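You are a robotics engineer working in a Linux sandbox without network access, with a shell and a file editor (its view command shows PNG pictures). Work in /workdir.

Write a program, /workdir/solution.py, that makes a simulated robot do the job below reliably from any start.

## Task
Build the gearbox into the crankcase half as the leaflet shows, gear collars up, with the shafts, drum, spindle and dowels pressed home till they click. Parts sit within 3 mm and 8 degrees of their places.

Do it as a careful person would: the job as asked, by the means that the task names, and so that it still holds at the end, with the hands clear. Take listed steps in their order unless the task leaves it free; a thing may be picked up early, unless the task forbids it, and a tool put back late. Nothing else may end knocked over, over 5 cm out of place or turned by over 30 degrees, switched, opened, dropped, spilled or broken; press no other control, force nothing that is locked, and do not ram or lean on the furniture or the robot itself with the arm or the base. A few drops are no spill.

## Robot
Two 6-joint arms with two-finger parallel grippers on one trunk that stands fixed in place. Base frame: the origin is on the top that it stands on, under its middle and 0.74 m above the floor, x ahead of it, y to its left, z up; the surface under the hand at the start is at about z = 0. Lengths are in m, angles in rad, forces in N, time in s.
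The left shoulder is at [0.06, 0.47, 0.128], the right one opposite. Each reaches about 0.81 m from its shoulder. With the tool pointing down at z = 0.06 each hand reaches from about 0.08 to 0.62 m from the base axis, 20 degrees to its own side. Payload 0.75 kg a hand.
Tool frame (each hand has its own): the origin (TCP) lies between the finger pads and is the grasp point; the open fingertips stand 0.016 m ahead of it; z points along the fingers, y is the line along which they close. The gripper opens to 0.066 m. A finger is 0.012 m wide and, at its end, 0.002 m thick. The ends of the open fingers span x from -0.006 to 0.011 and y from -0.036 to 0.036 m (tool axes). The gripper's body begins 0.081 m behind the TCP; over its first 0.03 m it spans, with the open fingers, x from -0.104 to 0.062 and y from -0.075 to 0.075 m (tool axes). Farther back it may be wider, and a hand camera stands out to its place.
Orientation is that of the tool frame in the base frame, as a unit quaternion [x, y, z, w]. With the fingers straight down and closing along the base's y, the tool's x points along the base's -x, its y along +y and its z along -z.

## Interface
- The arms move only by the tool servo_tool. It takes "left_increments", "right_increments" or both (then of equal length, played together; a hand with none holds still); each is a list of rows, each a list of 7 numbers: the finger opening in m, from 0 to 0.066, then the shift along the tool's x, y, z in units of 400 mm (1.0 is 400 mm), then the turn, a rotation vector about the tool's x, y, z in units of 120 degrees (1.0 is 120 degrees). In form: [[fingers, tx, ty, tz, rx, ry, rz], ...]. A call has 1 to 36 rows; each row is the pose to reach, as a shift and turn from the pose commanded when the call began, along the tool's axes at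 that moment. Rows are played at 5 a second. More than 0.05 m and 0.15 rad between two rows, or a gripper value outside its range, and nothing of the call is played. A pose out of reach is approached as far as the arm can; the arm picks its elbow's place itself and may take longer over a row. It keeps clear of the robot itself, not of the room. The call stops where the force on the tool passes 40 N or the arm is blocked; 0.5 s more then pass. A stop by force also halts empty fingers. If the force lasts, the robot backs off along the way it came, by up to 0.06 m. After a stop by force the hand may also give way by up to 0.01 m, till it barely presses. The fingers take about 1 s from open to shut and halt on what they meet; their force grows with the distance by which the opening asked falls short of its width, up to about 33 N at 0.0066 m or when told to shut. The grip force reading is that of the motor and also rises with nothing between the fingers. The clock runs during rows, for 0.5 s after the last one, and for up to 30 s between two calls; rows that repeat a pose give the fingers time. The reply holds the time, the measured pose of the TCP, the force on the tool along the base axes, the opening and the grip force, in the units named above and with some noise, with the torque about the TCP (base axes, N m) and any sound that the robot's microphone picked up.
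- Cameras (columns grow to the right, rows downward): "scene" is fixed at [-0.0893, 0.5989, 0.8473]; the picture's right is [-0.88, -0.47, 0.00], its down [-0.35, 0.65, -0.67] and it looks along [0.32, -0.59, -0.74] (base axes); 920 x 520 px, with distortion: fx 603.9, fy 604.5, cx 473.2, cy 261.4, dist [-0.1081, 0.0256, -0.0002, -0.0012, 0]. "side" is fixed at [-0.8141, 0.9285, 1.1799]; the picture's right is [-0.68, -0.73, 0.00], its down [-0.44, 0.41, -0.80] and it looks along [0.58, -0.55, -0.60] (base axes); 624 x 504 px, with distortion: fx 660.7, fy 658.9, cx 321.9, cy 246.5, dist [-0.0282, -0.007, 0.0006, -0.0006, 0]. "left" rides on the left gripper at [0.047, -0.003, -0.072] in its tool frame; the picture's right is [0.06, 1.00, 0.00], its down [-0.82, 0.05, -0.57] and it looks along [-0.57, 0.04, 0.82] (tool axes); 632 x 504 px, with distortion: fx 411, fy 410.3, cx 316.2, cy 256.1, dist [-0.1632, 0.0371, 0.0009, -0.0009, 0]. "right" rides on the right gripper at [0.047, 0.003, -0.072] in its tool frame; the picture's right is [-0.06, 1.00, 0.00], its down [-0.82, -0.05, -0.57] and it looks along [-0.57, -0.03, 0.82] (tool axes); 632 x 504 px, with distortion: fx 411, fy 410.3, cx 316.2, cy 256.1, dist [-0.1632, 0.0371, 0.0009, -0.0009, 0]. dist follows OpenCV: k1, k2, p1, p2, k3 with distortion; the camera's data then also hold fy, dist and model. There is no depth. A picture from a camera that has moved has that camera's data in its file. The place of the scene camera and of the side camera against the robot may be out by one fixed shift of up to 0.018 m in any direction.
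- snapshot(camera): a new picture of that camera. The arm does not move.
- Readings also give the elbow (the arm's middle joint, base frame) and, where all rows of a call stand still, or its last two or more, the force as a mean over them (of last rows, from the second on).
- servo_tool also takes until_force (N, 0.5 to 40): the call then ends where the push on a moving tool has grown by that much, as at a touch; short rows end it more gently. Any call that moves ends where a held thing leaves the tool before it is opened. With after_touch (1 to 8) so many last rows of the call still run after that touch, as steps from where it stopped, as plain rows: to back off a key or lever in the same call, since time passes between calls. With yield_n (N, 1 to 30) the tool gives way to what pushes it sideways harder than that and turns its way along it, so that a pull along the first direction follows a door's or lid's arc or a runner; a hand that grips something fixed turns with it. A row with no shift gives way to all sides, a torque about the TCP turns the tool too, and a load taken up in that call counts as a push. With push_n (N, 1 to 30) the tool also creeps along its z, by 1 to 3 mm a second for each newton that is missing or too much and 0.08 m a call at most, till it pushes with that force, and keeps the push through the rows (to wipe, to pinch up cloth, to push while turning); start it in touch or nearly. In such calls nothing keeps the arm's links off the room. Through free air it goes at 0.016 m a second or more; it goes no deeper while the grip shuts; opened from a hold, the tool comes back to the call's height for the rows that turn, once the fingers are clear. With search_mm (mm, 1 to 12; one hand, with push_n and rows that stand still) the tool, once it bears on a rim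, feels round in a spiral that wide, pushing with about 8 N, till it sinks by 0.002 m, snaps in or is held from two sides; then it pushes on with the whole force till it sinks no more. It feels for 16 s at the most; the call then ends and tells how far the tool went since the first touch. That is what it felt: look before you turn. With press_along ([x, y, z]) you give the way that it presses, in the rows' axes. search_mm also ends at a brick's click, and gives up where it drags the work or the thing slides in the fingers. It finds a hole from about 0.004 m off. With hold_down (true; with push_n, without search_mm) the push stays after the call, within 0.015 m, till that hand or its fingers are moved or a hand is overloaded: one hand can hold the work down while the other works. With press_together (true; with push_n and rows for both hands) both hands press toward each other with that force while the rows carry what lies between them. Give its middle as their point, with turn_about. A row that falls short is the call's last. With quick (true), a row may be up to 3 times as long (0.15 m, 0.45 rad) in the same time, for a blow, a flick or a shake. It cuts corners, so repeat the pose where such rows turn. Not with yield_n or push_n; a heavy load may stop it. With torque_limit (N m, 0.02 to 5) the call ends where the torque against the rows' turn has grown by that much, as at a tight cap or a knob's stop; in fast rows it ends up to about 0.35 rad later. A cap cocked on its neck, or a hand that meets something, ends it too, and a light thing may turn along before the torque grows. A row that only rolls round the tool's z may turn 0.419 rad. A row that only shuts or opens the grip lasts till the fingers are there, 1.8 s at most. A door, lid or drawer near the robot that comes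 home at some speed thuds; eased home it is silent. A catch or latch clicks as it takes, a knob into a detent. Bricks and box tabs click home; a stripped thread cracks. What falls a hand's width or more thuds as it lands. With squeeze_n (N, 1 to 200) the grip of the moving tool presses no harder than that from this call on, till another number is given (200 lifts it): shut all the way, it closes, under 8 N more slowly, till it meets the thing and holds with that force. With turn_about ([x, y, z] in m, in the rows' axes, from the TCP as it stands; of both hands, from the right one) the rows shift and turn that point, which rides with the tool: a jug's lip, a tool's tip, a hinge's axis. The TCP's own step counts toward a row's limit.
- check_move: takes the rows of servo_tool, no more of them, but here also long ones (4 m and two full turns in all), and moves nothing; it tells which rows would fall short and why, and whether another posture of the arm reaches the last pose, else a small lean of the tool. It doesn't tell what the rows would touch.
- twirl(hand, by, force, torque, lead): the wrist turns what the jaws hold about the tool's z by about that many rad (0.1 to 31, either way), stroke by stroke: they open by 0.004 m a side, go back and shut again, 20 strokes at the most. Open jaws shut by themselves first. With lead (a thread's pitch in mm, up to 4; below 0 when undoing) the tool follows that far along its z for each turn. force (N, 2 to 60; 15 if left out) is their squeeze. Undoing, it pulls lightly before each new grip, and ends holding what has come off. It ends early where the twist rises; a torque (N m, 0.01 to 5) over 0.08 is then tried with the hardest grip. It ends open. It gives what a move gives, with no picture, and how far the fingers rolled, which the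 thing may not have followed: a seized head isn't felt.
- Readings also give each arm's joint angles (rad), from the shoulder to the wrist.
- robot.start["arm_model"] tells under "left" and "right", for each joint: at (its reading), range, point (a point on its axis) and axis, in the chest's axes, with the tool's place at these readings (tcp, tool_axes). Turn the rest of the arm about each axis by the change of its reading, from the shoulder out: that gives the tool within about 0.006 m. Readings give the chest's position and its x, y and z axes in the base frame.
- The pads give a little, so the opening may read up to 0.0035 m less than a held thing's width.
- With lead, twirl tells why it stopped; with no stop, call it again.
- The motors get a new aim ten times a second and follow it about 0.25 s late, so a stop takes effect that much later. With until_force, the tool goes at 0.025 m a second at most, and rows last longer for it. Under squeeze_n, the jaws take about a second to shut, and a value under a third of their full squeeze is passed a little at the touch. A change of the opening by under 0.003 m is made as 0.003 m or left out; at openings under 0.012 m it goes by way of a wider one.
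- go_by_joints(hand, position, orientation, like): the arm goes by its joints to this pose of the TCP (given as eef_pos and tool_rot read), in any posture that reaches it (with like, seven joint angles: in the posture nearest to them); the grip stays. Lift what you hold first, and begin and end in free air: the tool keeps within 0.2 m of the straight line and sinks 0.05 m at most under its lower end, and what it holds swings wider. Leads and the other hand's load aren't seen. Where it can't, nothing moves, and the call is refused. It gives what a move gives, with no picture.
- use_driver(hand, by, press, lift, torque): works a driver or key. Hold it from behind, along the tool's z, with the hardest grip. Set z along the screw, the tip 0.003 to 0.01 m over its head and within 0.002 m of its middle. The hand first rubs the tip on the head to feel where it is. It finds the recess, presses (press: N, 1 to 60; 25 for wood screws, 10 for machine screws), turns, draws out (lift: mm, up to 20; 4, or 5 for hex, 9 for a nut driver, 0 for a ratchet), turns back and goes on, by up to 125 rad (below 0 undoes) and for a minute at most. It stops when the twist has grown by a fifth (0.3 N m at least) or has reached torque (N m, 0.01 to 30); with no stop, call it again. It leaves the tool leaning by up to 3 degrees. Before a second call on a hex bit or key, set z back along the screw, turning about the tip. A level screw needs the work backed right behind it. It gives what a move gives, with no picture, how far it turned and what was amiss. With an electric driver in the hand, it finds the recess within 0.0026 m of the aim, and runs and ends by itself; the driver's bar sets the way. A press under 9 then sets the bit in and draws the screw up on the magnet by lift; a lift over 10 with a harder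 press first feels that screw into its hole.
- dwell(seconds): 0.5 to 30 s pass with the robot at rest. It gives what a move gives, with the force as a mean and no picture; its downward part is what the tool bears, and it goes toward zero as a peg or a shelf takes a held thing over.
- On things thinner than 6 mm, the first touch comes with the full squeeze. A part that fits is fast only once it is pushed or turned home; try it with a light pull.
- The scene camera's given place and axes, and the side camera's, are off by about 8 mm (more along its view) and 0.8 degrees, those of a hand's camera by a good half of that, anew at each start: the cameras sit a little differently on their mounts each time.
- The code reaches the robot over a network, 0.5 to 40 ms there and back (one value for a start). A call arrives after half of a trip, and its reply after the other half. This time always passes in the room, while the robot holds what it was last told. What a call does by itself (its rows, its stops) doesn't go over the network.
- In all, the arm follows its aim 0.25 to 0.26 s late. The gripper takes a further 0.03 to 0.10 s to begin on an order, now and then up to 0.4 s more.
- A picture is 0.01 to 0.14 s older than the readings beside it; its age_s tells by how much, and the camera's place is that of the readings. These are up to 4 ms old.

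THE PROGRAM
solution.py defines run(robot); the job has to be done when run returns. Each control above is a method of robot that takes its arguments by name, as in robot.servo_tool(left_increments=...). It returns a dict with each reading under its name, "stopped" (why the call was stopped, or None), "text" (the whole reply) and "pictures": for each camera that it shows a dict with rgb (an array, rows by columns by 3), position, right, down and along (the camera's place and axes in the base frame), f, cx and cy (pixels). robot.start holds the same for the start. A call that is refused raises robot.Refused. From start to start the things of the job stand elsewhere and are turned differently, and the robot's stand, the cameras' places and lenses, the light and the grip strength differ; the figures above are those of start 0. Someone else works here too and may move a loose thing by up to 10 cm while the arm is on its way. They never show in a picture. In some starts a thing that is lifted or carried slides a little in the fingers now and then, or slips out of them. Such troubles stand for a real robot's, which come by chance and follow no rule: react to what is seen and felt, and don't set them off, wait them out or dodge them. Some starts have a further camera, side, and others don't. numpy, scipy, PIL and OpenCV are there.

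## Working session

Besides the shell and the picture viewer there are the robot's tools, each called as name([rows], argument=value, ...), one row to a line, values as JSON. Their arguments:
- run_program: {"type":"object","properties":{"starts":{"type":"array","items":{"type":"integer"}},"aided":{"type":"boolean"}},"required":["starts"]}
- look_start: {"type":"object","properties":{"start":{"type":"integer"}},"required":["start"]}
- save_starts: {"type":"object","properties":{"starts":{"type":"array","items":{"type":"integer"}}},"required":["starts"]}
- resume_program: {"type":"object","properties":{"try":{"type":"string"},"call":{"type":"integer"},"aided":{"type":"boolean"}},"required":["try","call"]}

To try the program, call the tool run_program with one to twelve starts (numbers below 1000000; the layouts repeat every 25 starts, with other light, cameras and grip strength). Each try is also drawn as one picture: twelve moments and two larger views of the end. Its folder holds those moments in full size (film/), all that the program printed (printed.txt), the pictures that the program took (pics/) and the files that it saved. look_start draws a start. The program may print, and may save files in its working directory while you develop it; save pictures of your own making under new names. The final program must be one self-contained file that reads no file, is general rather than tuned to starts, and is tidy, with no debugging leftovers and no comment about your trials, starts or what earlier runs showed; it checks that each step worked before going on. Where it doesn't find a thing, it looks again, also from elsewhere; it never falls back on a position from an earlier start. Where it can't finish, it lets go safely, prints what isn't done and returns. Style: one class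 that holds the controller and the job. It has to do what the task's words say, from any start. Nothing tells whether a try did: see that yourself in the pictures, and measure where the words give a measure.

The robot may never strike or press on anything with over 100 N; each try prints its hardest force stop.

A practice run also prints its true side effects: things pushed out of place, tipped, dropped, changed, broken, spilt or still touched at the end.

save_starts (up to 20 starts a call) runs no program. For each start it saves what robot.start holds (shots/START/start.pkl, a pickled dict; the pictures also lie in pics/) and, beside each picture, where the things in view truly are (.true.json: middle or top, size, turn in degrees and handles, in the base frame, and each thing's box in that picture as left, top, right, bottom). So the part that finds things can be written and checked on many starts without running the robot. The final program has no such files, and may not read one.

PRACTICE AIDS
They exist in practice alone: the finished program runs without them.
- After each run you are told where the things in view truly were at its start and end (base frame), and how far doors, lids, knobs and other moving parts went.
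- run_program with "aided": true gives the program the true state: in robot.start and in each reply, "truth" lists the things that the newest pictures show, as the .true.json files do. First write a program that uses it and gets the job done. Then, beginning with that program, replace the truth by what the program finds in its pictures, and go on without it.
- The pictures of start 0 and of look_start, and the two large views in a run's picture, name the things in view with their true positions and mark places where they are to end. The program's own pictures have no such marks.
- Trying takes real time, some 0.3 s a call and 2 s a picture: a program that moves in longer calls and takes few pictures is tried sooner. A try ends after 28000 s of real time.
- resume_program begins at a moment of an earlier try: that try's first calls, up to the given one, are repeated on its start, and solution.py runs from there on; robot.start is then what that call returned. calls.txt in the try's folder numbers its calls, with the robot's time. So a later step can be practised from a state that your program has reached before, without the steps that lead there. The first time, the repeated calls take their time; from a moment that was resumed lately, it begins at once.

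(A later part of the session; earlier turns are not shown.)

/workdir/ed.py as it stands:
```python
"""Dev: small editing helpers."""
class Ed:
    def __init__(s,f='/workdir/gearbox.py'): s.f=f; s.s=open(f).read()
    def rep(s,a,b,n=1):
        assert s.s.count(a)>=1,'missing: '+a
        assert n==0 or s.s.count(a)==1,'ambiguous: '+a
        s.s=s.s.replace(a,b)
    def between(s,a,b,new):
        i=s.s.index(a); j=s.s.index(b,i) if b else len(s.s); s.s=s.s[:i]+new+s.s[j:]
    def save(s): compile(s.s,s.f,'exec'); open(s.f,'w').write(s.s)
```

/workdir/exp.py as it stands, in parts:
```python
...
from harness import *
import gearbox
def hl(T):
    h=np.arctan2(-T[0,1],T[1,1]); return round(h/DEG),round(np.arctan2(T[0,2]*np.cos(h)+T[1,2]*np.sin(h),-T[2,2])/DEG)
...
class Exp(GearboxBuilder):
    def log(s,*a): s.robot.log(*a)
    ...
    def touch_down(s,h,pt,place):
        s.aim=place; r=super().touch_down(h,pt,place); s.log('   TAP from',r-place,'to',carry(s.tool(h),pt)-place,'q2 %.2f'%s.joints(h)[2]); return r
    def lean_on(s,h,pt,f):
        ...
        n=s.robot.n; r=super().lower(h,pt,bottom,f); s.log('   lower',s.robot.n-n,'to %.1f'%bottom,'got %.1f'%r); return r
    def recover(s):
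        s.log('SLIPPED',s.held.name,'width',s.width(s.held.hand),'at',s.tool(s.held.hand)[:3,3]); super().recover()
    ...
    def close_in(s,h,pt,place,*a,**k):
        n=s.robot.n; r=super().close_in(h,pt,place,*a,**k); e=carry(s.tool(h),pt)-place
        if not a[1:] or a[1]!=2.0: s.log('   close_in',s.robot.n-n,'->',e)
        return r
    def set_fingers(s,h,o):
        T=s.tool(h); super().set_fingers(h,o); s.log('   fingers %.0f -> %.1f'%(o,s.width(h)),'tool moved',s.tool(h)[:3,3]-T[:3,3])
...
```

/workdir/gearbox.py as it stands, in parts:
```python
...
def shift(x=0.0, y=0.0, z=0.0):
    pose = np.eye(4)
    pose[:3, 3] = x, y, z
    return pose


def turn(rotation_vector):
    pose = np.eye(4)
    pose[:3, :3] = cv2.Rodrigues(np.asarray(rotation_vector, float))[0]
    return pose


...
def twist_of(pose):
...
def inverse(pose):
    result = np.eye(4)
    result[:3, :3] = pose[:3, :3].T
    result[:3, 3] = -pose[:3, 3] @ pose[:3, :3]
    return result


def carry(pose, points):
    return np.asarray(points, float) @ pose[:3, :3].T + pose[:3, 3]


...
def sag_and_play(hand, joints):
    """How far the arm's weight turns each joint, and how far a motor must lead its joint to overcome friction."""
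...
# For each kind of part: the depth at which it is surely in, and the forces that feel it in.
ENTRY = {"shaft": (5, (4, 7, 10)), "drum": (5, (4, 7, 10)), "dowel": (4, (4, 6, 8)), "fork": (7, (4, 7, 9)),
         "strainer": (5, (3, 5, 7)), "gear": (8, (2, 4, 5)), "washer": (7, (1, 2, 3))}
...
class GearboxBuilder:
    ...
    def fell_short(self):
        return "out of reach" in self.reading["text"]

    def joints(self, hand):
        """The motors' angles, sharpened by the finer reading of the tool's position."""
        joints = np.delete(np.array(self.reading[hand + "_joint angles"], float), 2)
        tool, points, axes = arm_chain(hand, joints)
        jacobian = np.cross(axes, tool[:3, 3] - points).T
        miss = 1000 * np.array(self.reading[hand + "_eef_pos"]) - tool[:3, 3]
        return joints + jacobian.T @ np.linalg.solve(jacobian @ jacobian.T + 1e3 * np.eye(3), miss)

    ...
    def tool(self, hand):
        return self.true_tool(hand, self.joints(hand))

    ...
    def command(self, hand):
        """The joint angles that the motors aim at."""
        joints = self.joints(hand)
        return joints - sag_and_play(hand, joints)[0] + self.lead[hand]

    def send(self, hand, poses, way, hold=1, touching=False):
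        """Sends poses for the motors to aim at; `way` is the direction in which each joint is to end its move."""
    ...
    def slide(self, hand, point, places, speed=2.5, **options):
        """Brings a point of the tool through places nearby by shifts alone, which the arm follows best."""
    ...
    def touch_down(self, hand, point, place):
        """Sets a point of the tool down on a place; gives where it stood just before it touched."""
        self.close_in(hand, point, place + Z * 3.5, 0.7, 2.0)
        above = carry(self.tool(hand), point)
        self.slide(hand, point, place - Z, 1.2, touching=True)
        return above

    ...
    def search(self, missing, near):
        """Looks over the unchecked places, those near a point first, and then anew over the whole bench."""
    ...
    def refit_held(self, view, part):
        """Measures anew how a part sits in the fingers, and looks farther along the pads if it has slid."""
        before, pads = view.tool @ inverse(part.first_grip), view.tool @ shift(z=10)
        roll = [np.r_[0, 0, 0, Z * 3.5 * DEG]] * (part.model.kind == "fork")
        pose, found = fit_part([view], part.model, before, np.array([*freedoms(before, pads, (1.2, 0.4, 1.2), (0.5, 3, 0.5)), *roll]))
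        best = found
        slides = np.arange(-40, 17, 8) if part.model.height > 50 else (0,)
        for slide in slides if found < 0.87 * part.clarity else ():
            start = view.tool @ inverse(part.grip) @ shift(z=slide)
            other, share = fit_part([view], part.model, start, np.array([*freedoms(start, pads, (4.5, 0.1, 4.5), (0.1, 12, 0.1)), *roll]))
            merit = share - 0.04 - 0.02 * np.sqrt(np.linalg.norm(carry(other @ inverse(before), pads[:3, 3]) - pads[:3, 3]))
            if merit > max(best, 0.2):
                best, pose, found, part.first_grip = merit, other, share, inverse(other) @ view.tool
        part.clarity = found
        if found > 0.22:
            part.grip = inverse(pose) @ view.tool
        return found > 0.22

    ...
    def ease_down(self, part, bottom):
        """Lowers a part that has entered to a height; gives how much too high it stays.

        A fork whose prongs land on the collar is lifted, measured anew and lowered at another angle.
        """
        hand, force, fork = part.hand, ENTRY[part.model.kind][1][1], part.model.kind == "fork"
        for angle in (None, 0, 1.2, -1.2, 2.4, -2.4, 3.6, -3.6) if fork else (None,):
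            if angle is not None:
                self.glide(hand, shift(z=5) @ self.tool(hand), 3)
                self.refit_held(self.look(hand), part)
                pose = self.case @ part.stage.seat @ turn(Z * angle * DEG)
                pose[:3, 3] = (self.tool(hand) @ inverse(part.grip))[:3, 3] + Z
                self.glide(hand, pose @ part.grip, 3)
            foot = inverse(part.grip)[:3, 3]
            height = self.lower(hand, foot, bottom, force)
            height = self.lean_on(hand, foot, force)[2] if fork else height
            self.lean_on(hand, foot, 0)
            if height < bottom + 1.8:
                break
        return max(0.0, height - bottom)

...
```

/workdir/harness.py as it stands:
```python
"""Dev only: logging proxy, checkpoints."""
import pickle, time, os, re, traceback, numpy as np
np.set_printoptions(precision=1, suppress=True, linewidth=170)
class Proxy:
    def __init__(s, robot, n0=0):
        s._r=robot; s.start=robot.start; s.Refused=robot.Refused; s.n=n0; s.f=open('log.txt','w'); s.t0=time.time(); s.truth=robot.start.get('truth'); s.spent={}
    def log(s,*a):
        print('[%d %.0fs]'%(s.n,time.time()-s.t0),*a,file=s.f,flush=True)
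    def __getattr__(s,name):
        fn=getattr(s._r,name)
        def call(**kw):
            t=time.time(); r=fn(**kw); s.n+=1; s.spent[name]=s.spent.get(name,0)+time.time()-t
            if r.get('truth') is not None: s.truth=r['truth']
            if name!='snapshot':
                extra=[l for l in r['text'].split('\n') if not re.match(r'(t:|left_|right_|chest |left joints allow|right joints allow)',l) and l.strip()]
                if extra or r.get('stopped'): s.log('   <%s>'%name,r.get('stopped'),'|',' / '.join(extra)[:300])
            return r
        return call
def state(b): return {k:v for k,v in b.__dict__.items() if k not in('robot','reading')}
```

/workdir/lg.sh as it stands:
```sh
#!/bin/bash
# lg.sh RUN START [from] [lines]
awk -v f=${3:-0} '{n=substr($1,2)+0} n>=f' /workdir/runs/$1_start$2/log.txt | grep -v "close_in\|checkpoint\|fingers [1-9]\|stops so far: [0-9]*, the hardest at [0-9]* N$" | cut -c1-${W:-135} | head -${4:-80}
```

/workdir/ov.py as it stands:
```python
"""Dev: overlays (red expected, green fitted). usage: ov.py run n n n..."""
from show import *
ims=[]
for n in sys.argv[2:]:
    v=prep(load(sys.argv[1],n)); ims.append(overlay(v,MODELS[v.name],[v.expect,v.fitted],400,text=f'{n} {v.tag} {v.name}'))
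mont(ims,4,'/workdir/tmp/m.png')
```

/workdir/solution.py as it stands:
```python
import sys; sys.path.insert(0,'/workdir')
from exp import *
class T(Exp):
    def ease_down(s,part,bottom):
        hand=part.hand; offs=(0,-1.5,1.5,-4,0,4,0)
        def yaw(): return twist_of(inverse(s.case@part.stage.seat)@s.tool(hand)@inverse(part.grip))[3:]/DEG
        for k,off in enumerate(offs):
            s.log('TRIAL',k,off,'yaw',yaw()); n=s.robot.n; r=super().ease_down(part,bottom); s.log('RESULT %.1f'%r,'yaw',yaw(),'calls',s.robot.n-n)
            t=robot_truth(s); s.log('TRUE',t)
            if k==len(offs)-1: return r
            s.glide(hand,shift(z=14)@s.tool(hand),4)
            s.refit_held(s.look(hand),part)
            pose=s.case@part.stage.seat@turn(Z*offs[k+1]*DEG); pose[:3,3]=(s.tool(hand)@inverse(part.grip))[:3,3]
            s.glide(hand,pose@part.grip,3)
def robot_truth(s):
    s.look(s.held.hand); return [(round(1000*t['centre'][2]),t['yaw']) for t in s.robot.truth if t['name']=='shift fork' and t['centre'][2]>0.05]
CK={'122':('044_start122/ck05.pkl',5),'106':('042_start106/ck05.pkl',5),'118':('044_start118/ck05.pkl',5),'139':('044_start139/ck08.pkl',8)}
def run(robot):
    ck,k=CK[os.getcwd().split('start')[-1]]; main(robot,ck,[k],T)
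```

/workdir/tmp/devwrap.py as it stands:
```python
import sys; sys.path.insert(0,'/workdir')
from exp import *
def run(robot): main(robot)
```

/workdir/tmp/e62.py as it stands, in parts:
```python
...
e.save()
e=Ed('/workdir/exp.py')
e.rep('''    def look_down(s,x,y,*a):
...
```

```bash
cd /workdir; for r in "050 118" "051 139"; do W=130 ./lg.sh $r 0 1000 | grep "TRIAL\|RESULT\|lower\|Error\|STAGE\|TRUE\|plan\|seat" | sed 's/^\[[0-9]* [0-9]*s\] *//; s/lower [0-9]* to//' | awk '/TRIAL|plan|seat/{printf "\n"} {printf "%s | ",$0}';  W=130 ./lg.sh $r 0 1000 | grep held | head -5; done
```

```text
plan shift fork [197.1  12.6   8. ] axis [0. 0. 1.] cost 12.8 right (-120, 10) risk 0 to [419.1 -16.   66. ] 1s | 
TRIAL 0 0 yaw [ 0.2 -0.9 -1.1] |  66.1 got 67.1 | RESULT 0.0 yaw [ 0.9 -1.2 -0.9] calls 6 | TRUE [(74, -152.0)] | 
TRIAL 1 -1.5 yaw [ 0.2  0.1 -1.6] |  66.1 got 70.0 |  66.1 got 66.5 | RESULT 0.2 yaw [ 0.   0.8 -0.1] calls 15 | TRUE [(74, -151.0)] | 
TRIAL 2 1.5 yaw [0.1 0.2 1.5] |  66.1 got 67.1 | RESULT 1.0 yaw [-0.3  0.7  1.4] calls 7 | TRUE [(76, -149.0)] | 
TRIAL 3 -4 yaw [-0.1 -0.1 -3.9] |  66.1 got 70.8 |  66.1 got 75.7 |  66.1 got 76.9 |  66.1 got 75.9 |  66.1 got 78.4 |  66.1 got 73.8 |  66.1 got 77.2 |  66.1 got 76.4 | RESULT 9.5 yaw [-0.5 -0.6 -4.3] calls 71 | TRUE [(84, -155.0)] | 
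TRIAL 4 0 yaw [-0.1  0.3 -0.1] |  66.1 got 78.5 |  66.1 got 78.3 |  66.1 got 79.6 |  66.1 got 78.6 |  66.1 got 81.1 |  66.1 got 78.3 |  66.1 got 81.4 |  66.1 got 77.6 | RESULT 11.1 yaw [-0.5 -0.  -4.5] calls 70 | TRUE [(85, -155.0)] | 
TRIAL 5 4 yaw [-0.   0.1  3.4] |  66.1 got 82.4 |  66.1 got 79.6 |  66.1 got 79.9 |  66.1 got 78.3 |  66.1 got 81.4 |  66.1 got 78.3 |  66.1 got 81.5 |  66.1 got 78.2 | RESULT 11.6 yaw [-1.1 -0.5 -5. ] calls 72 | TRUE [(86, -155.0)] | 
TRIAL 6 0 yaw [-0.   0.2  0.1] |  66.1 got 79.5 |  66.1 got 80.9 |  66.1 got 81.4 |  66.1 got 79.7 |  66.1 got 81.5 |  66.1 got 78.9 |  66.1 got 83.2 |  66.1 got 78.8 | RESULT 12.6 yaw [-0.9  0.4 -5.4] calls 72 | TRUE [(86, -156.0)] | 
seat moved [-0.1  0.  -0.6] rot [  1.4 -10.8   1.9] tilt 10.8 found 0.35 truth-fit [-7.1 -2.7 -5.1] tilt 2 yaw -153  | 
plan shift fork [402.  -24.9  79.3] axis [0. 0. 1.] cost 13.7 left (60, -50) risk 0 to [419.1 -16.   66. ] 1s | 
TRIAL 0 0 yaw [-0.6 -0.4  0.6] |  66.2 got 68.9 |  66.2 got 67.1 | RESULT 0.5 yaw [-0.   0.9 -0.2] calls 17 | TRUE [(74, -151.0)] | 
TRIAL 1 -1.5 yaw [ 0.   0.1 -1.8] |  66.2 got 70.1 |  66.2 got 66.8 | RESULT 0.4 yaw [-0.3  0.4 -0.2] calls 15 | TRUE [(74, -151.0)] | 
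TRIAL 2 1.5 yaw [0.  0.  1.1] |  66.2 got 66.5 | RESULT 0.1 yaw [0.4 0.3 1.1] calls 6 | TRUE [(74, -150.0)] | 
TRIAL 3 -4 yaw [ 0.6  0.2 -4.1] |  66.2 got 70.7 |  66.2 got 66.8 | RESULT 0.5 yaw [-0.1 -0.4  0.3] calls 16 | TRUE [(75, -150.0)] | 
TRIAL 4 0 yaw [ 0.4  0.  -0. ] |  66.2 got 66.4 | RESULT 0.2 yaw [0.4 0.1 0. ] calls 6 | TRUE [(74, -151.0)] | 
TRIAL 5 4 yaw [0.5 0.1 3.5] |  66.2 got 70.4 |  66.2 got 66.8 | RESULT 0.5 yaw [-0.2  0.  -0.7] calls 15 | TRUE [(74, -151.0)] | 
TRIAL 6 0 yaw [ 0.   0.  -0.3] |  66.2 got 66.7 | RESULT 0.4 yaw [0.5 0.1 1.1] calls 4 | TRUE [(74, -150.0)] | 
seat moved [ 0.1 -0.1 -0.6] rot [ 1.  -3.6 -1.5] tilt 3.9 found 0.33 truth-fit [-7.7 -2.6 -4.9] tilt 0 yaw -150 drop | STAGE 5 shift fork done | [296 12s]    held moved [-0.5  0.   0.1] rot [1.  0.7 4.2] tilt 0.5 found 0.62 truth-fit [-8.  -2.1  1.9] tilt 1 yaw 84 w 14.7
[299 20s]    held moved [-0.1  0.1 -0. ] rot [ 0.1  0.3 -0.1] tilt 0.6 found 0.55 truth-fit [-9.7 -3.8  0.7] tilt 1 yaw -151 w 14.
[301 22s]    held moved [-0.2 -0.1 -0.1] rot [0.1 0.7 0.1] tilt 0.5 found 0.51 truth-fit [-9.1 -3.5  1. ] tilt 2 yaw -151 w 14.6
[315 38s]    held moved [-0.1  0.1  0.8] rot [-0.2 -1.5 -0. ] tilt 1.4 found 0.39 truth-fit [-8.4 -2.5  0.9] tilt 1 yaw -152 w 14.
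[325 51s]    held moved [-1.  -0.1  0.8] rot [0.1 4.9 0.7] tilt 3.6 found 0.34 truth-fit [-8.4 -3.1  0.6] tilt 3 yaw -153 w 14.6

plan shift fork [195.4  21.3   8. ] axis [0. 0. 1.] cost 6.4 right (130, 10) risk 0 to [360.8 -68.5  82. ] 1s | 
TRIAL 0 0 yaw [ 0.4  0.  -0.2] |  82.4 got 82.2 | RESULT 0.0 yaw [ 0.4  0.  -0.3] calls 5 | TRUE [(90, 151.0), (74, -151.0)] | 
TRIAL 1 -1.5 yaw [ 0.  -0.  -1.2] |  82.4 got 82.5 | RESULT 0.1 yaw [ 0.5 -0.2 -2.1] calls 6 | TRUE [(91, 149.0), (74, -151.0)] | 
TRIAL 2 1.5 yaw [0.4 0.  1.1] |  82.4 got 87.3 |  82.4 got 82.4 | RESULT 0.0 yaw [ 0.6 -0.2 -0.2] calls 15 | TRUE [(93, 152.0), (74, -151.0)] | 
TRIAL 3 -4 yaw [ 0.1  0.1 -4.2] |  82.4 got 86.9 |  82.4 got 82.0 | RESULT 0.0 yaw [-0.1  0.3  0.1] calls 15 | TRUE [(90, 152.0), (74, -151.0)] | 
TRIAL 4 0 yaw [-0.5  0.4  0.3] |  82.4 got 83.0 | RESULT 0.0 yaw [-0.2  0.1  0.2] calls 5 | TRUE [(90, 152.0), (74, -151.0)] | 
TRIAL 5 4 yaw [-0.2 -0.   3.9] |  82.4 got 87.1 |  82.4 got 82.2 | RESULT 0.0 yaw [-0.7  0.1  0.1] calls 16 | TRUE [(90, 151.0), (74, -151.0)] | 
TRIAL 6 0 yaw [-0.1 -0.1 -0.3] |  82.4 got 82.7 | RESULT 0.2 yaw [-0.4  0.1  0.3] calls 5 | TRUE [(90, 152.0), (74, -151.0)] | 
seat moved [-0.1  0.1  0.2] rot [-1.3 -3.  -3.1] tilt 3.0 found 0.30 truth-fit [ 1.2  0.5 -6.2] tilt 0 yaw 151 drop  | STAGE 8 shift fork done | [407 11s]    held moved [-0.6  1.7 -0.1] rot [ 0.2 -1.6 -0.1] tilt 1.2 found 0.55 truth-fit [ 0.2 -0.4 -0.6] tilt 0 yaw -140 w 14.
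[409 14s]    held moved [-0.1 -0.  -0.2] rot [-0.1 -0.3  0.2] tilt 0.3 found 0.54 truth-fit [-0.6 -1.8 -0.1] tilt 1 yaw 151 w 14.8
[411 16s]    held moved [-0.   0.1  0.1] rot [ 0.  -0.4  0. ] tilt 0.8 found 0.54 truth-fit [ 0.1 -1.5 -0.1] tilt 1 yaw 151 w 14.8
[425 31s]    held moved [ 0.1 -0.   0.3] rot [-0.  -0.6  0.2] tilt 0.1 found 0.55 truth-fit [-0.3 -1.9 -0.3] tilt 1 yaw 151 w 14.8
[435 40s]    held moved [-0.   0.1 -0.1] rot [-0.2 -0.1  0. ] tilt 0.6 found 0.55 truth-fit [-0.2 -1.5 -0.4] tilt 2 yaw 149 w 14.8
```

```bash
cd /workdir && W=150 ./lg.sh 050 118 345 50 | sed 's/^\[\([0-9]*\) [0-9]*s\] */\1 /'; python ov.py 050_start118 $(grep seat runs/050_start118/log.txt | sed 's/^\[\([0-9]*\) .*/\1/' )
```

```text
345 held moved [-0.6  0.1  0.3] rot [-0.2  3.4  0.2] tilt 3.0 found 0.32 truth-fit [-8.9 -2.9  0.6] tilt 3 yaw -149 w 14.6
346 TRIAL 3 -4 yaw [-0.1 -0.1 -3.9]
349 lean 7 [  0.3  -0.6 -35.6] F [3. 4. 9.]
351 lean 7 [  0.4  -0.6 -35.8] F [4. 4. 9.]
351 lower 5 to 66.1 got 70.8
352 lean 7 [  0.4  -0.6 -35.8] F [3. 3. 8.]
355 held moved [-0.6 -0.1 -0.1] rot [-0.   4.1 -0.1] tilt 3.4 found 0.34 truth-fit [-9.2 -2.6  0.6] tilt 2 yaw -155 w 14.6
359 lean 7 [  0.3  -0.4 -30.9] F [ 1. -0. 10.]
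359 lower 3 to 66.1 got 75.7
360 lean 7 [  0.6  -0.3 -31.1] F [ 1.  1. 11.]
363 held moved [-0.2 -0.3 -0.2] rot [0.4 0.9 0.4] tilt 2.1 found 0.35 truth-fit [-8.5 -2.8  0.3] tilt 2 yaw -152 w 14.6
366 lean 7 [  0.5  -0.8 -28.8] F [-1. -5.  8.]
368 lean 7 [  0.5  -0.8 -29.7] F [3. 2. 9.]
368 lower 4 to 66.1 got 76.9
369 lean 7 [  0.4  -0.8 -30.3] F [4. 3. 9.]
372 held moved [-0.1  0.   0. ] rot [-0.1  0.1  0. ] tilt 1.4 found 0.35 truth-fit [-8.6 -2.3 -0. ] tilt 2 yaw -151 w 14.6
376 lean 7 [  0.   -1.  -30.2] F [ 0. -3.  7.]
378 lean 7 [  0.3  -1.1 -30.8] F [-1. -4.  7.]
378 lower 5 to 66.1 got 75.9
379 lean 7 [  0.3  -1.2 -31.3] F [ 1. -2.  8.]
382 held moved [ 0.3  0.  -0.2] rot [0.1 0.2 0.1] tilt 0.7 found 0.35 truth-fit [-9.6 -3.1  0.1] tilt 2 yaw -154 w 14.6
385 lean 7 [  0.4  -0.7 -27.8] F [-1. -5.  8.]
387 lean 7 [  0.4  -0.6 -28.2] F [-0. -3.  7.]
387 lower 4 to 66.1 got 78.4
388 lean 7 [  0.4  -0.5 -28.5] F [-0. -3.  8.]
391 held moved [-0.4  0.1  0.4] rot [-0.4 -0.5 -0.2] tilt 1.2 found 0.37 truth-fit [-8.8 -2.7 -0.3] tilt 2 yaw -149 w 14.6
395 lean 7 [  0.3  -0.6 -31.1] F [-2. -6.  9.]
397 lean 7 [  0.2  -1.1 -32.2] F [-2. -6. 10.]
399 lean 7 [ -0.   -0.8 -32.8] F [-2. -6.  9.]
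399 lower 7 to 66.1 got 73.8
400 lean 7 [ -0.1  -0.8 -33.3] F [-2. -6.  9.]
403 held moved [ 0.3 -0.2 -0.2] rot [ 0.3 -0.   0.1] tilt 1.1 found 0.36 truth-fit [-8.6 -2.8 -0. ] tilt 1 yaw -156 w 14.6
406 lean 7 [  1.1  -0.2 -29.4] F [ 1. -0.  8.]
406 lower 2 to 66.1 got 77.2
407 lean 7 [  1.2  -0.4 -29.3] F [3. 2. 9.]
410 held moved [-0.5  0.2 -0.2] rot [-0.4  2.4 -1.1] tilt 2.0 found 0.36 truth-fit [-8.8 -2.7  0. ] tilt 0 yaw -146 w 14.6
413 lean 7 [  0.5  -0.8 -29.2] F [ 1. -3.  5.]
415 lean 7 [  0.6  -0.8 -30.2] F [ 1. -2.  8.]
415 lower 4 to 66.1 got 76.4
416 lean 7 [  0.5  -0.9 -30.9] F [-0. -5.  7.]
417 RESULT 9.5 yaw [-0.5 -0.6 -4.3] calls 71
418 TRUE [(84, -155.0)]
420 held moved [-0.1 -0.2 -0.1] rot [ 0.1 -0.   0.1] tilt 1.2 found 0.38 truth-fit [-8.8 -3.3  0.2] tilt 1 yaw -155 w 14.6
421 TRIAL 4 0 yaw [-0.1  0.3 -0.1]
425 lean 7 [  0.4  -0.5 -27.9] F [ 2. -2. 10.]
427 lean 7 [  0.4  -0.7 -28.1] F [ 2.  1. 10.]
427 lower 6 to 66.1 got 78.5
428 lean 7 [  0.6  -0.6 -28.6] F [ 4.  3. 11.]
431 held moved [-0.  -0.  -0.1] rot [-0.   0.1 -0. ] tilt 1.9 found 0.33 truth-fit [-8.6 -2.8 -0.2] tilt 3 yaw -152 w 14.6
434 lean 7 [  0.5  -0.7 -27.9] F [ 1. -2.  9.]
```

View /workdir/tmp/m.png

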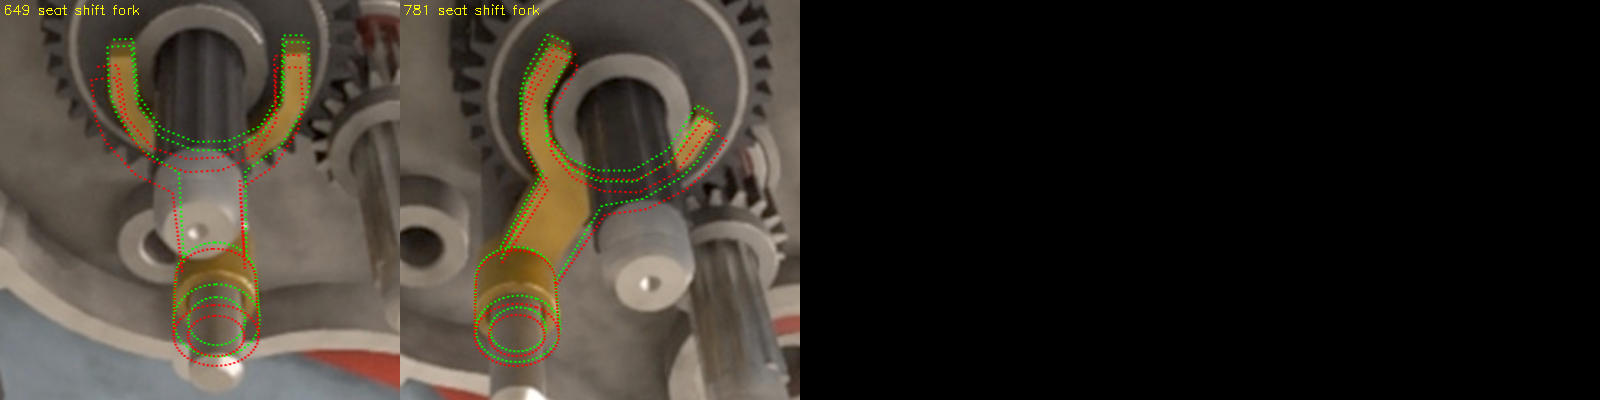

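```bash
cd /workdir && sed -i 's/(None, 0, 1.2, -1.2, 2.4, -2.4, 3.6, -3.6)/(None, 0, 1.3, -1.3, 2.6, -2.6)/' gearbox.py && grep -n "checkpoint 17" runs/044_start141/log.txt && W=125 ./lg.sh 044 141 $(grep "checkpoint 17" runs/044_start141/log.txt | sed 's/^\[\([0-9]*\) .*/\1/') 110 | sed 's/^\[\([0-9]*\) [0-9]*s\] */\1 /'
```

```text
382:[730 1101s] == checkpoint 17
730 STAGE 16 oil strainer done
730 plan case dowel [170.8 -19.9   4.9] axis [ 0.3  1.  -0. ] cost 6.7 left (-106, 35) risk 0 to [328.2  70.1  44.9] 
734 rest moved [-3.5 -0.5  0.3] rot [ 0.5 -0.   0.8] tilt 90.0 found 0.69  
736 rest moved [-0.1 -0.1 -0.3] rot [0.1 0.  0.2] tilt 90.0 found 0.70  
743 fingers 0 -> 8.4 tool moved [ 0.  -0.1  0. ]
745 held moved [-0.2 -0.5  0.7] rot [-0.1 -0.3 -0.1] tilt 89.8 found 0.73  w 8.4
748 held moved [0.  0.1 0.3] rot [-0.   0.4 -0. ] tilt 0.6 found 0.70  w 8.4
750 held moved [ 0.   0.1 -0. ] rot [ 0.  -0.2  0. ] tilt 0.4 found 0.68  w 8.4
750 drift [ 0.4 -0.  -0.2] 0.42
754 TAP from [-0.2  0.1  4. ] to [ 0.1  0.  -1.2] q2 1.71
755 lean 4 [-0.1  0.  -5.3] F [ 2. -3.  4.]
756 lower 1 to 46.7 got 46.4
760 drift [ 0.5  0.1 -0.5] 0.41
760 seat moved [-0.1  0.1  0.1] rot [0.  0.1 0.1] tilt 0.1 found 0.53  drop 2.0 -> up 0.1
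763 drift [1.  0.3 0. ] 0.73
770 TAP from [0.1 0.7 3. ] to [ 1.4 -1.5  2. ] q2 1.50
771 lean 7 [ 1.1 -1.2 -1.1] F [-3.  5.  5.]
772 lean 8 [ 1.5 -1.5 -1.3] F [-4.  5. 10.]
773 lean 13 [ 1.8 -1.7 -1.3] F [-3.  3. 17.]
774 lean 17 [ 1.9 -1.7 -1.3] F [-5.  7. 20.]
775 lean 21 [ 2.  -1.6 -1.4] F [-4.  5. 27.]
776 lean 25 [ 2.  -1.6 -1.5] F [-1.  1. 32.]
780 drift [ 1.   0.3 -0.1] 0.72
785 TAP from [-0.1 -0.3  4.6] to [-0.3  0.5 -0.7] q2 1.53
786 lean 8 [-0.2  0.7 -1.1] F [ 2. -3. 14.]
787 lean 13 [-0.2  1.  -1.1] F [-2.  2. 19.]
788 lean 17 [-0.2  0.9 -1.1] F [-1.  2. 23.]
789 lean 21 [-0.1  0.7 -1.2] F [-1.  1. 28.]
790 lean 25 [ 0.1  0.8 -1.3] F [-0. -0. 34.]
793 plan case dowel [328.2  70.1  56.9] axis [-0. -0. -1.] cost 15.1 left (59, -60) risk 0 to [200.  32.   5.] 58s
795 drift [ 0.4  0.2 -1.4] 0.47
795 rest moved [-0.2 -0.4  0.2] rot [ 0. -0. -0.] tilt 180.0 found 0.53  
797 rest moved [-0.1 -0.3  0.4] rot [-0.  0.  0.] tilt 180.0 found 0.56  
805 fingers 0 -> 8.4 tool moved [ 0.1 -0.  -0.1]
807 held moved [-0.4 -0.7  0.4] rot [ 0.  -0.6  0. ] tilt 179.5 found 0.68  w 8.4
809 held moved [-0.   0.1  0.1] rot [0.  0.3 0. ] tilt 89.8 found 0.72  w 8.4
817 TAP from [-0.5 -0.4  3.3] to [ 1.  -2.3  1.7] q2 2.01
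820 lean 3 [-0.1 -2.3 -0. ] F [-3.  5.  3.]
820 lower 3 to 4.5 got 5.0
824 plan case dowel [200.  20.   5.] axis [-0. -1.  0.] cost 9.0 right (90, 35) risk 0 to [328.2  70.1  44.9] 24s
827 rest moved [-2.1 -3.3 -0.9] rot [ 2.3 -0.   3.3] tilt 90.0 found 0.55  
829 rest moved [-0.1 -0.5 -0.1] rot [-0.3 -0.  -0.5] tilt 90.0 found 0.52  
835 fingers 0 -> 8.4 tool moved [ 0.6 -0.4 -0.8]
837 held moved [-0.5  0.1  0.2] rot [-0.1 -0.6  0.1] tilt 89.9 found 0.44  w 8.4
839 held moved [-0.1 -0.  -0. ] rot [0.1 0.1 0.1] tilt 0.7 found 0.64  w 8.4
841 held moved [0.2 0.1 0.1] rot [-0.   0.6 -0. ] tilt 1.2 found 0.68  w 8.4
843 held moved [-0.1 -0.1  0. ] rot [-0.  -0.4 -0. ] tilt 0.5 found 0.63  w 8.4
843 drift [-1.3 -0.7 -0. ] 0.71
850 TAP from [-0.2 -0.2  3.6] to [0.5 1.4 1.4] q2 1.66
851 lean 4 [ 0.6  1.6 -0.3] F [-0. -3.  5.]
852 lean 6 [ 0.8  1.8 -0.3] F [-1. -4.  7.]
853 lean 8 [ 1.   2.1 -0.3] F [-1. -4.  9.]
857 held moved [ 0.  -0.  -0.1] rot [-0.  -0.2 -0. ] tilt 0.2 found 0.67  w 8.4
859 held moved [-0.  0. -0.] rot [-0.  -0.1 -0. ] tilt 0.4 found 0.69  w 8.4
859 drift [-0.9 -0.7 -0. ] 0.66
867 TAP from [-0.3 -0.3  2.6] to [ 0.2 -0.   0.3] q2 1.67
868 lean 4 [ 1.2  0.2 -1.2] F [-1. -3.  7.]
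869 lean 6 [ 1.7  0.6 -1.3] F [-2. -5.  9.]
870 lean 8 [ 1.6  0.7 -1.3] F [-3. -8. 12.]
874 held moved [-0.7 -0.6  0. ] rot [-0.  -2.4  0. ] tilt 2.1 found 0.66  w 8.4
874 drift [-1.2 -0.8 -0.2] 0.71
882 TAP from [-0.5 -0.3  3. ] to [2.2 2.2 3.2] q2 1.67
883 lean 4 [ 2.3  2.1 -0.4] F [-2. -4.  4.]
884 lean 6 [ 2.7  2.6 -0.4] F [-2. -4.  7.]
885 lean 8 [ 3.   2.8 -0.4] F [-3. -8. 12.]
889 held moved [-0.2 -0.1 -0.1] rot [ 0.  -0.9  0. ] tilt 0.5 found 0.65  w 8.4
891 held moved [0.3 0.2 0. ] rot [-0.   0.7 -0. ] tilt 0.6 found 0.62  w 8.4
891 drift [-1.3 -0.9 -0.2] 0.69
897 TAP from [0.2 0.2 3.5] to [1.1 1.7 3.1] q2 1.71
898 lean 4 [ 0.4  1.5 -0.7] F [-0. -2.  4.]
899 lean 6 [ 0.8  1.9 -0.7] F [-1. -2.  9.]
900 lean 8 [ 1.6  2.4 -0.9] F [-2. -6. 12.]
904 held moved [-0.3 -0.2 -0. ] rot [ 0.  -1.1  0. ] tilt 1.0 found 0.58  w 8.4
904 drift [-1.2 -0.9 -0. ] 0.70
912 TAP from [ 0.1 -0.5  3.5] to [1.9 1.6 2.4] q2 1.69
913 lean 4 [ 1.8  2.3 -0.7] F [-1. -1.  5.]
914 lean 6 [ 2.   2.7 -0.7] F [-3. -6.  9.]
915 lean 8 [ 2.4  3.4 -1. ] F [-2. -3. 12.]
919 held moved [-0.4 -0.4 -0.1] rot [ 0.  -1.6  0. ] tilt 1.2 found 0.53  w 8.4
921 held moved [ 0.9  0.8 -0.1] rot [0.  2.4 0. ] tilt 2.2 found 0.54  w 8.4
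921 drift [-1.4 -1.3  0.3] 0.64
925 TAP from [ 0.2 -0.3  3.7] to [0.1 0.3 0.2] q2 1.72
926 lean 4 [ 0.1  0.7 -1.5] F [0. 0. 6.]
927 lean 6 [ 0.6  1.2 -1.5] F [-0. -3. 10.]
928 lean 8 [ 0.6  1.7 -1.7] F [ 1.  1. 11.]
932 held moved [-0.9 -0.8 -2.1] rot [-0. -7.  0.] tilt 6.7 found 0.55  w 8.4
934 held moved [-0.3 -0.3 -0.1] rot [-0.1 -1.1 -0.1] tilt 0.8 found 0.59  w 8.4
934 drift [-1.2 -1.3  0.6] 0.64
943 TAP from [-1.   1.4  4.2] to [-0.6  0.4 -0.7] q2 1.76
944 lean 4 [-1.   0.2 -3.9] F [ 0. -2.  5.]
945 lean 6 [-0.8  0.6 -4. ] F [-0. -2.  9.]
946 lean 8 [-0.8  1.  -4.1] F [-0. -1. 12.]
948 lean 6 [-0.6  1.9 -4. ] F [-1. -4. 10.]
948 lower 2 to 49.6 got 51.6
952 drift [-0.6 -1.1 -0.7] 0.62
952 seat moved [-0.1  0.  -0.3] rot [-0.8  4.9 -2.1] tilt 5.4 found 0.28  drop 6.1 -> NOT SEEN
955 drift [-1.5 -0.4 -0.4] 0.67
962 TAP from [ 0.5 -0.4  3.2] to [1.9 1.8 1.6] q2 1.18
963 lean 7 [  1.1  -1.6 -12.4] F [-1. -2.  2.]
964 lean 8 [  1.4  -1.3 -13.1] F [-4. -8. 11.]
965 lean 13 [  1.5  -1.3 -13.2] F [ -5. -10.  18.]
966 lean 17 [  1.5  -1.3 -13.4] F [ -6. -11.  22.]
967 lean 21 [  1.6  -1.3 -13.4] F [-3. -6. 29.]
968 lean 25 [  1.5  -1.6 -13.4] F [ -6. -11.  31.]
972 drift [-1.6 -0.  -0.9] 0.62
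981 TAP from [0.2 0.  3.5] to [0.5 1.2 0.5] q2 1.19
982 lean 7 [ -0.9  -1.7 -12.3] F [-1. -2.  4.]
983 lean 8 [ -0.9  -1.6 -12.4] F [ 1.  1. 13.]
984 lean 13 [ -0.8  -1.7 -12.5] F [-3. -7. 18.]
985 lean 17 [ -0.8  -1.7 -12.5] F [-2. -4. 21.]
```

```bash
cd /workdir && cat > tmp/e63.py <<'EOF'
from ed import Ed
e=Ed()
e.between('''        """Sets a point of the tool down on a place''','''    def set_fingers''','''        """Sets a point of the tool down on a place; gives where it came down."""
        self.close_in(hand, point, place + Z * 3.5, 0.7, 2.0)
        for _ in range(3):
            play = sag_and_play(hand, self.joints(hand))[1]
            self.lead[hand] = np.clip(self.lead[hand], -play, play)
            if self.slide(hand, point, place - Z, 1.2, touching=True) or carry(self.tool(hand), point)[2] < place[2] + 1:
                break
        return carry(self.tool(hand), point)

''')
e.rep('''        before, pads = view.tool @ inverse(part.first_grip), view.tool @ shift(z=10)
''','''        pads, pivoted = view.tool @ shift(2, 0, 11), twist_of(inverse(part.grip) @ part.first_grip)[4]
        before = pads @ turn(Y * 0.7 * pivoted) @ inverse(pads) @ view.tool @ inverse(part.first_grip)
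''')
e.rep('"dowel": (4, (4, 6, 8))','"dowel": (5.8, (4, 6, 8))')
e.save()
e=Ed('/workdir/exp.py')
e.rep("""s.aim=place; r=super().touch_down(h,pt,place); s.log('   TAP from',r-place,'to',""","""s.aim=place; r=super().touch_down(h,pt,place); s.log('   TAP',s.robot.n-s.n_in,'to',""")
e.rep("""e=carry(s.tool(h),pt)-place
""","""e=carry(s.tool(h),pt)-place; s.n_in=s.robot.n
""")
e.save()
EOF
python -m tmp.e63; cat taps.py; cat > tmp/t27.py <<'EOF'
import re,glob,numpy as np
A=[]
for f in glob.glob('runs/04[2-4]_*/log.txt'):
    for l in open(f):
        m=re.search(r'TAP from \[(.*?)\] to \[(.*?)\] q2 (\S+)',l)
        if m: A.append([*map(float,m[1].split()),*map(float,m[2].split()),float(m[3])])
A=np.array(A); lat=np.hypot(A[:,3],A[:,4]); print(len(A),np.percentile(lat,[25,50,75,90,97]),np.percentile(A[:,5],[10,25,50,75,90,97]))
for lo,hi in((-9,-1),(-1,0),(0,1),(1,2),(2,3),(3,9)): m=(A[:,5]>=lo)&(A[:,5]<hi); print(lo,m.sum(),np.percentile(lat[m],[50,90]).round(1))
EOF
python tmp/t27.py
```

```text
"""Dev: taps per insertion. usage: taps.py RUNPREFIX...   (p=fingertip presses, F forget, S slipped, ! force stop)"""
import sys,glob,re
short={'mainshaft':'MS','countershaft':'CS','kick spindle':'SP','shift drum':'DR','kick pinion':'PI','oil strainer':'ST','case dowel':'DO','shift fork':'FK','thrust washer':'W'}
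for r in sys.argv[1:]:
    for f in sorted(glob.glob(f'/workdir/runs/{r}*/log.txt')):
        out=[]; cur=None; looks=0; last=''
        for l in open(f):
            m=re.search(r'\] plan (.*?) \[',l); last=l
            if 'look_down' in l: looks+=1
            if m:
                if looks>2: out.append(['L',looks,'',0])
                looks=0; cur=[short.get(m.group(1),'g'),0,'',0]; out.append(cur)
            elif cur is not None:
                if 'TAP from' in l:
                    if cur[3]: cur[2]+='p'
                    else: cur[1]+=1
                if re.search(r'fingers [1-9]',l) and cur[1]: cur[3]=1
                if 'FORGET' in l: cur[2]+='F'
                if 'SLIPPED' in l: cur[2]+='S'
                if re.search(r'<servo_tool> (?!None)',l): cur[2]+='!'
                if 'STAGE' in l: cur[2]+='.' if 'done' in l else ' FAILED'
                if 'Traceback' in l: cur[2]+=' CRASH'
        print(f.split('/')[-2],' '.join(f'{a}{b}{c}' for a,b,c,_ in out),'L%d'%looks,last.split(']')[0])
689 [0.53851648 0.94339811 1.91049732 2.86356421 3.52009459] [-1.5   -0.7    0.3    1.7    2.8    3.636]
-9 111 [0.6 1.1]
-1 167 [0.6 1.3]
0 157 [0.7 2. ]
1 106 [1.8 3.1]
2 92 [2.4 3.5]
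3 56 [2.6 3.9]
```

```bash
cd /workdir && cat > tmp/e64.py <<'EOF'
from ed import Ed
e=Ed('/workdir/exp.py')
e.rep('''    def recover(s):''','''    def send(s,h,poses,way,hold=1,touching=False):
        a=s.joints(h); l=s.lead[h].copy(); c=s.command(h)
        try: return super().send(h,poses,way,hold,touching)
        finally:
            with open('sends.pkl','ab') as f: pickle.dump((s.robot.n,h,a,l,c,poses[-1],way,s.joints(h),touching,bool(s.reading['stopped'] or s.fell_short()),s.held is not None,sys._getframe(1).f_code.co_name),f)
    def recover(s):''')
e.rep('import gearbox\n','import gearbox,sys\n')
e.save()
e=Ed('/workdir/taps.py'); e.rep("'TAP from' in l","'TAP ' in l"); e.save()
EOF
python -m tmp.e64; cp tmp/devwrap.py solution.py; cp gearbox.py tmp/gearbox_v12.py
```

```text
(no output)
```

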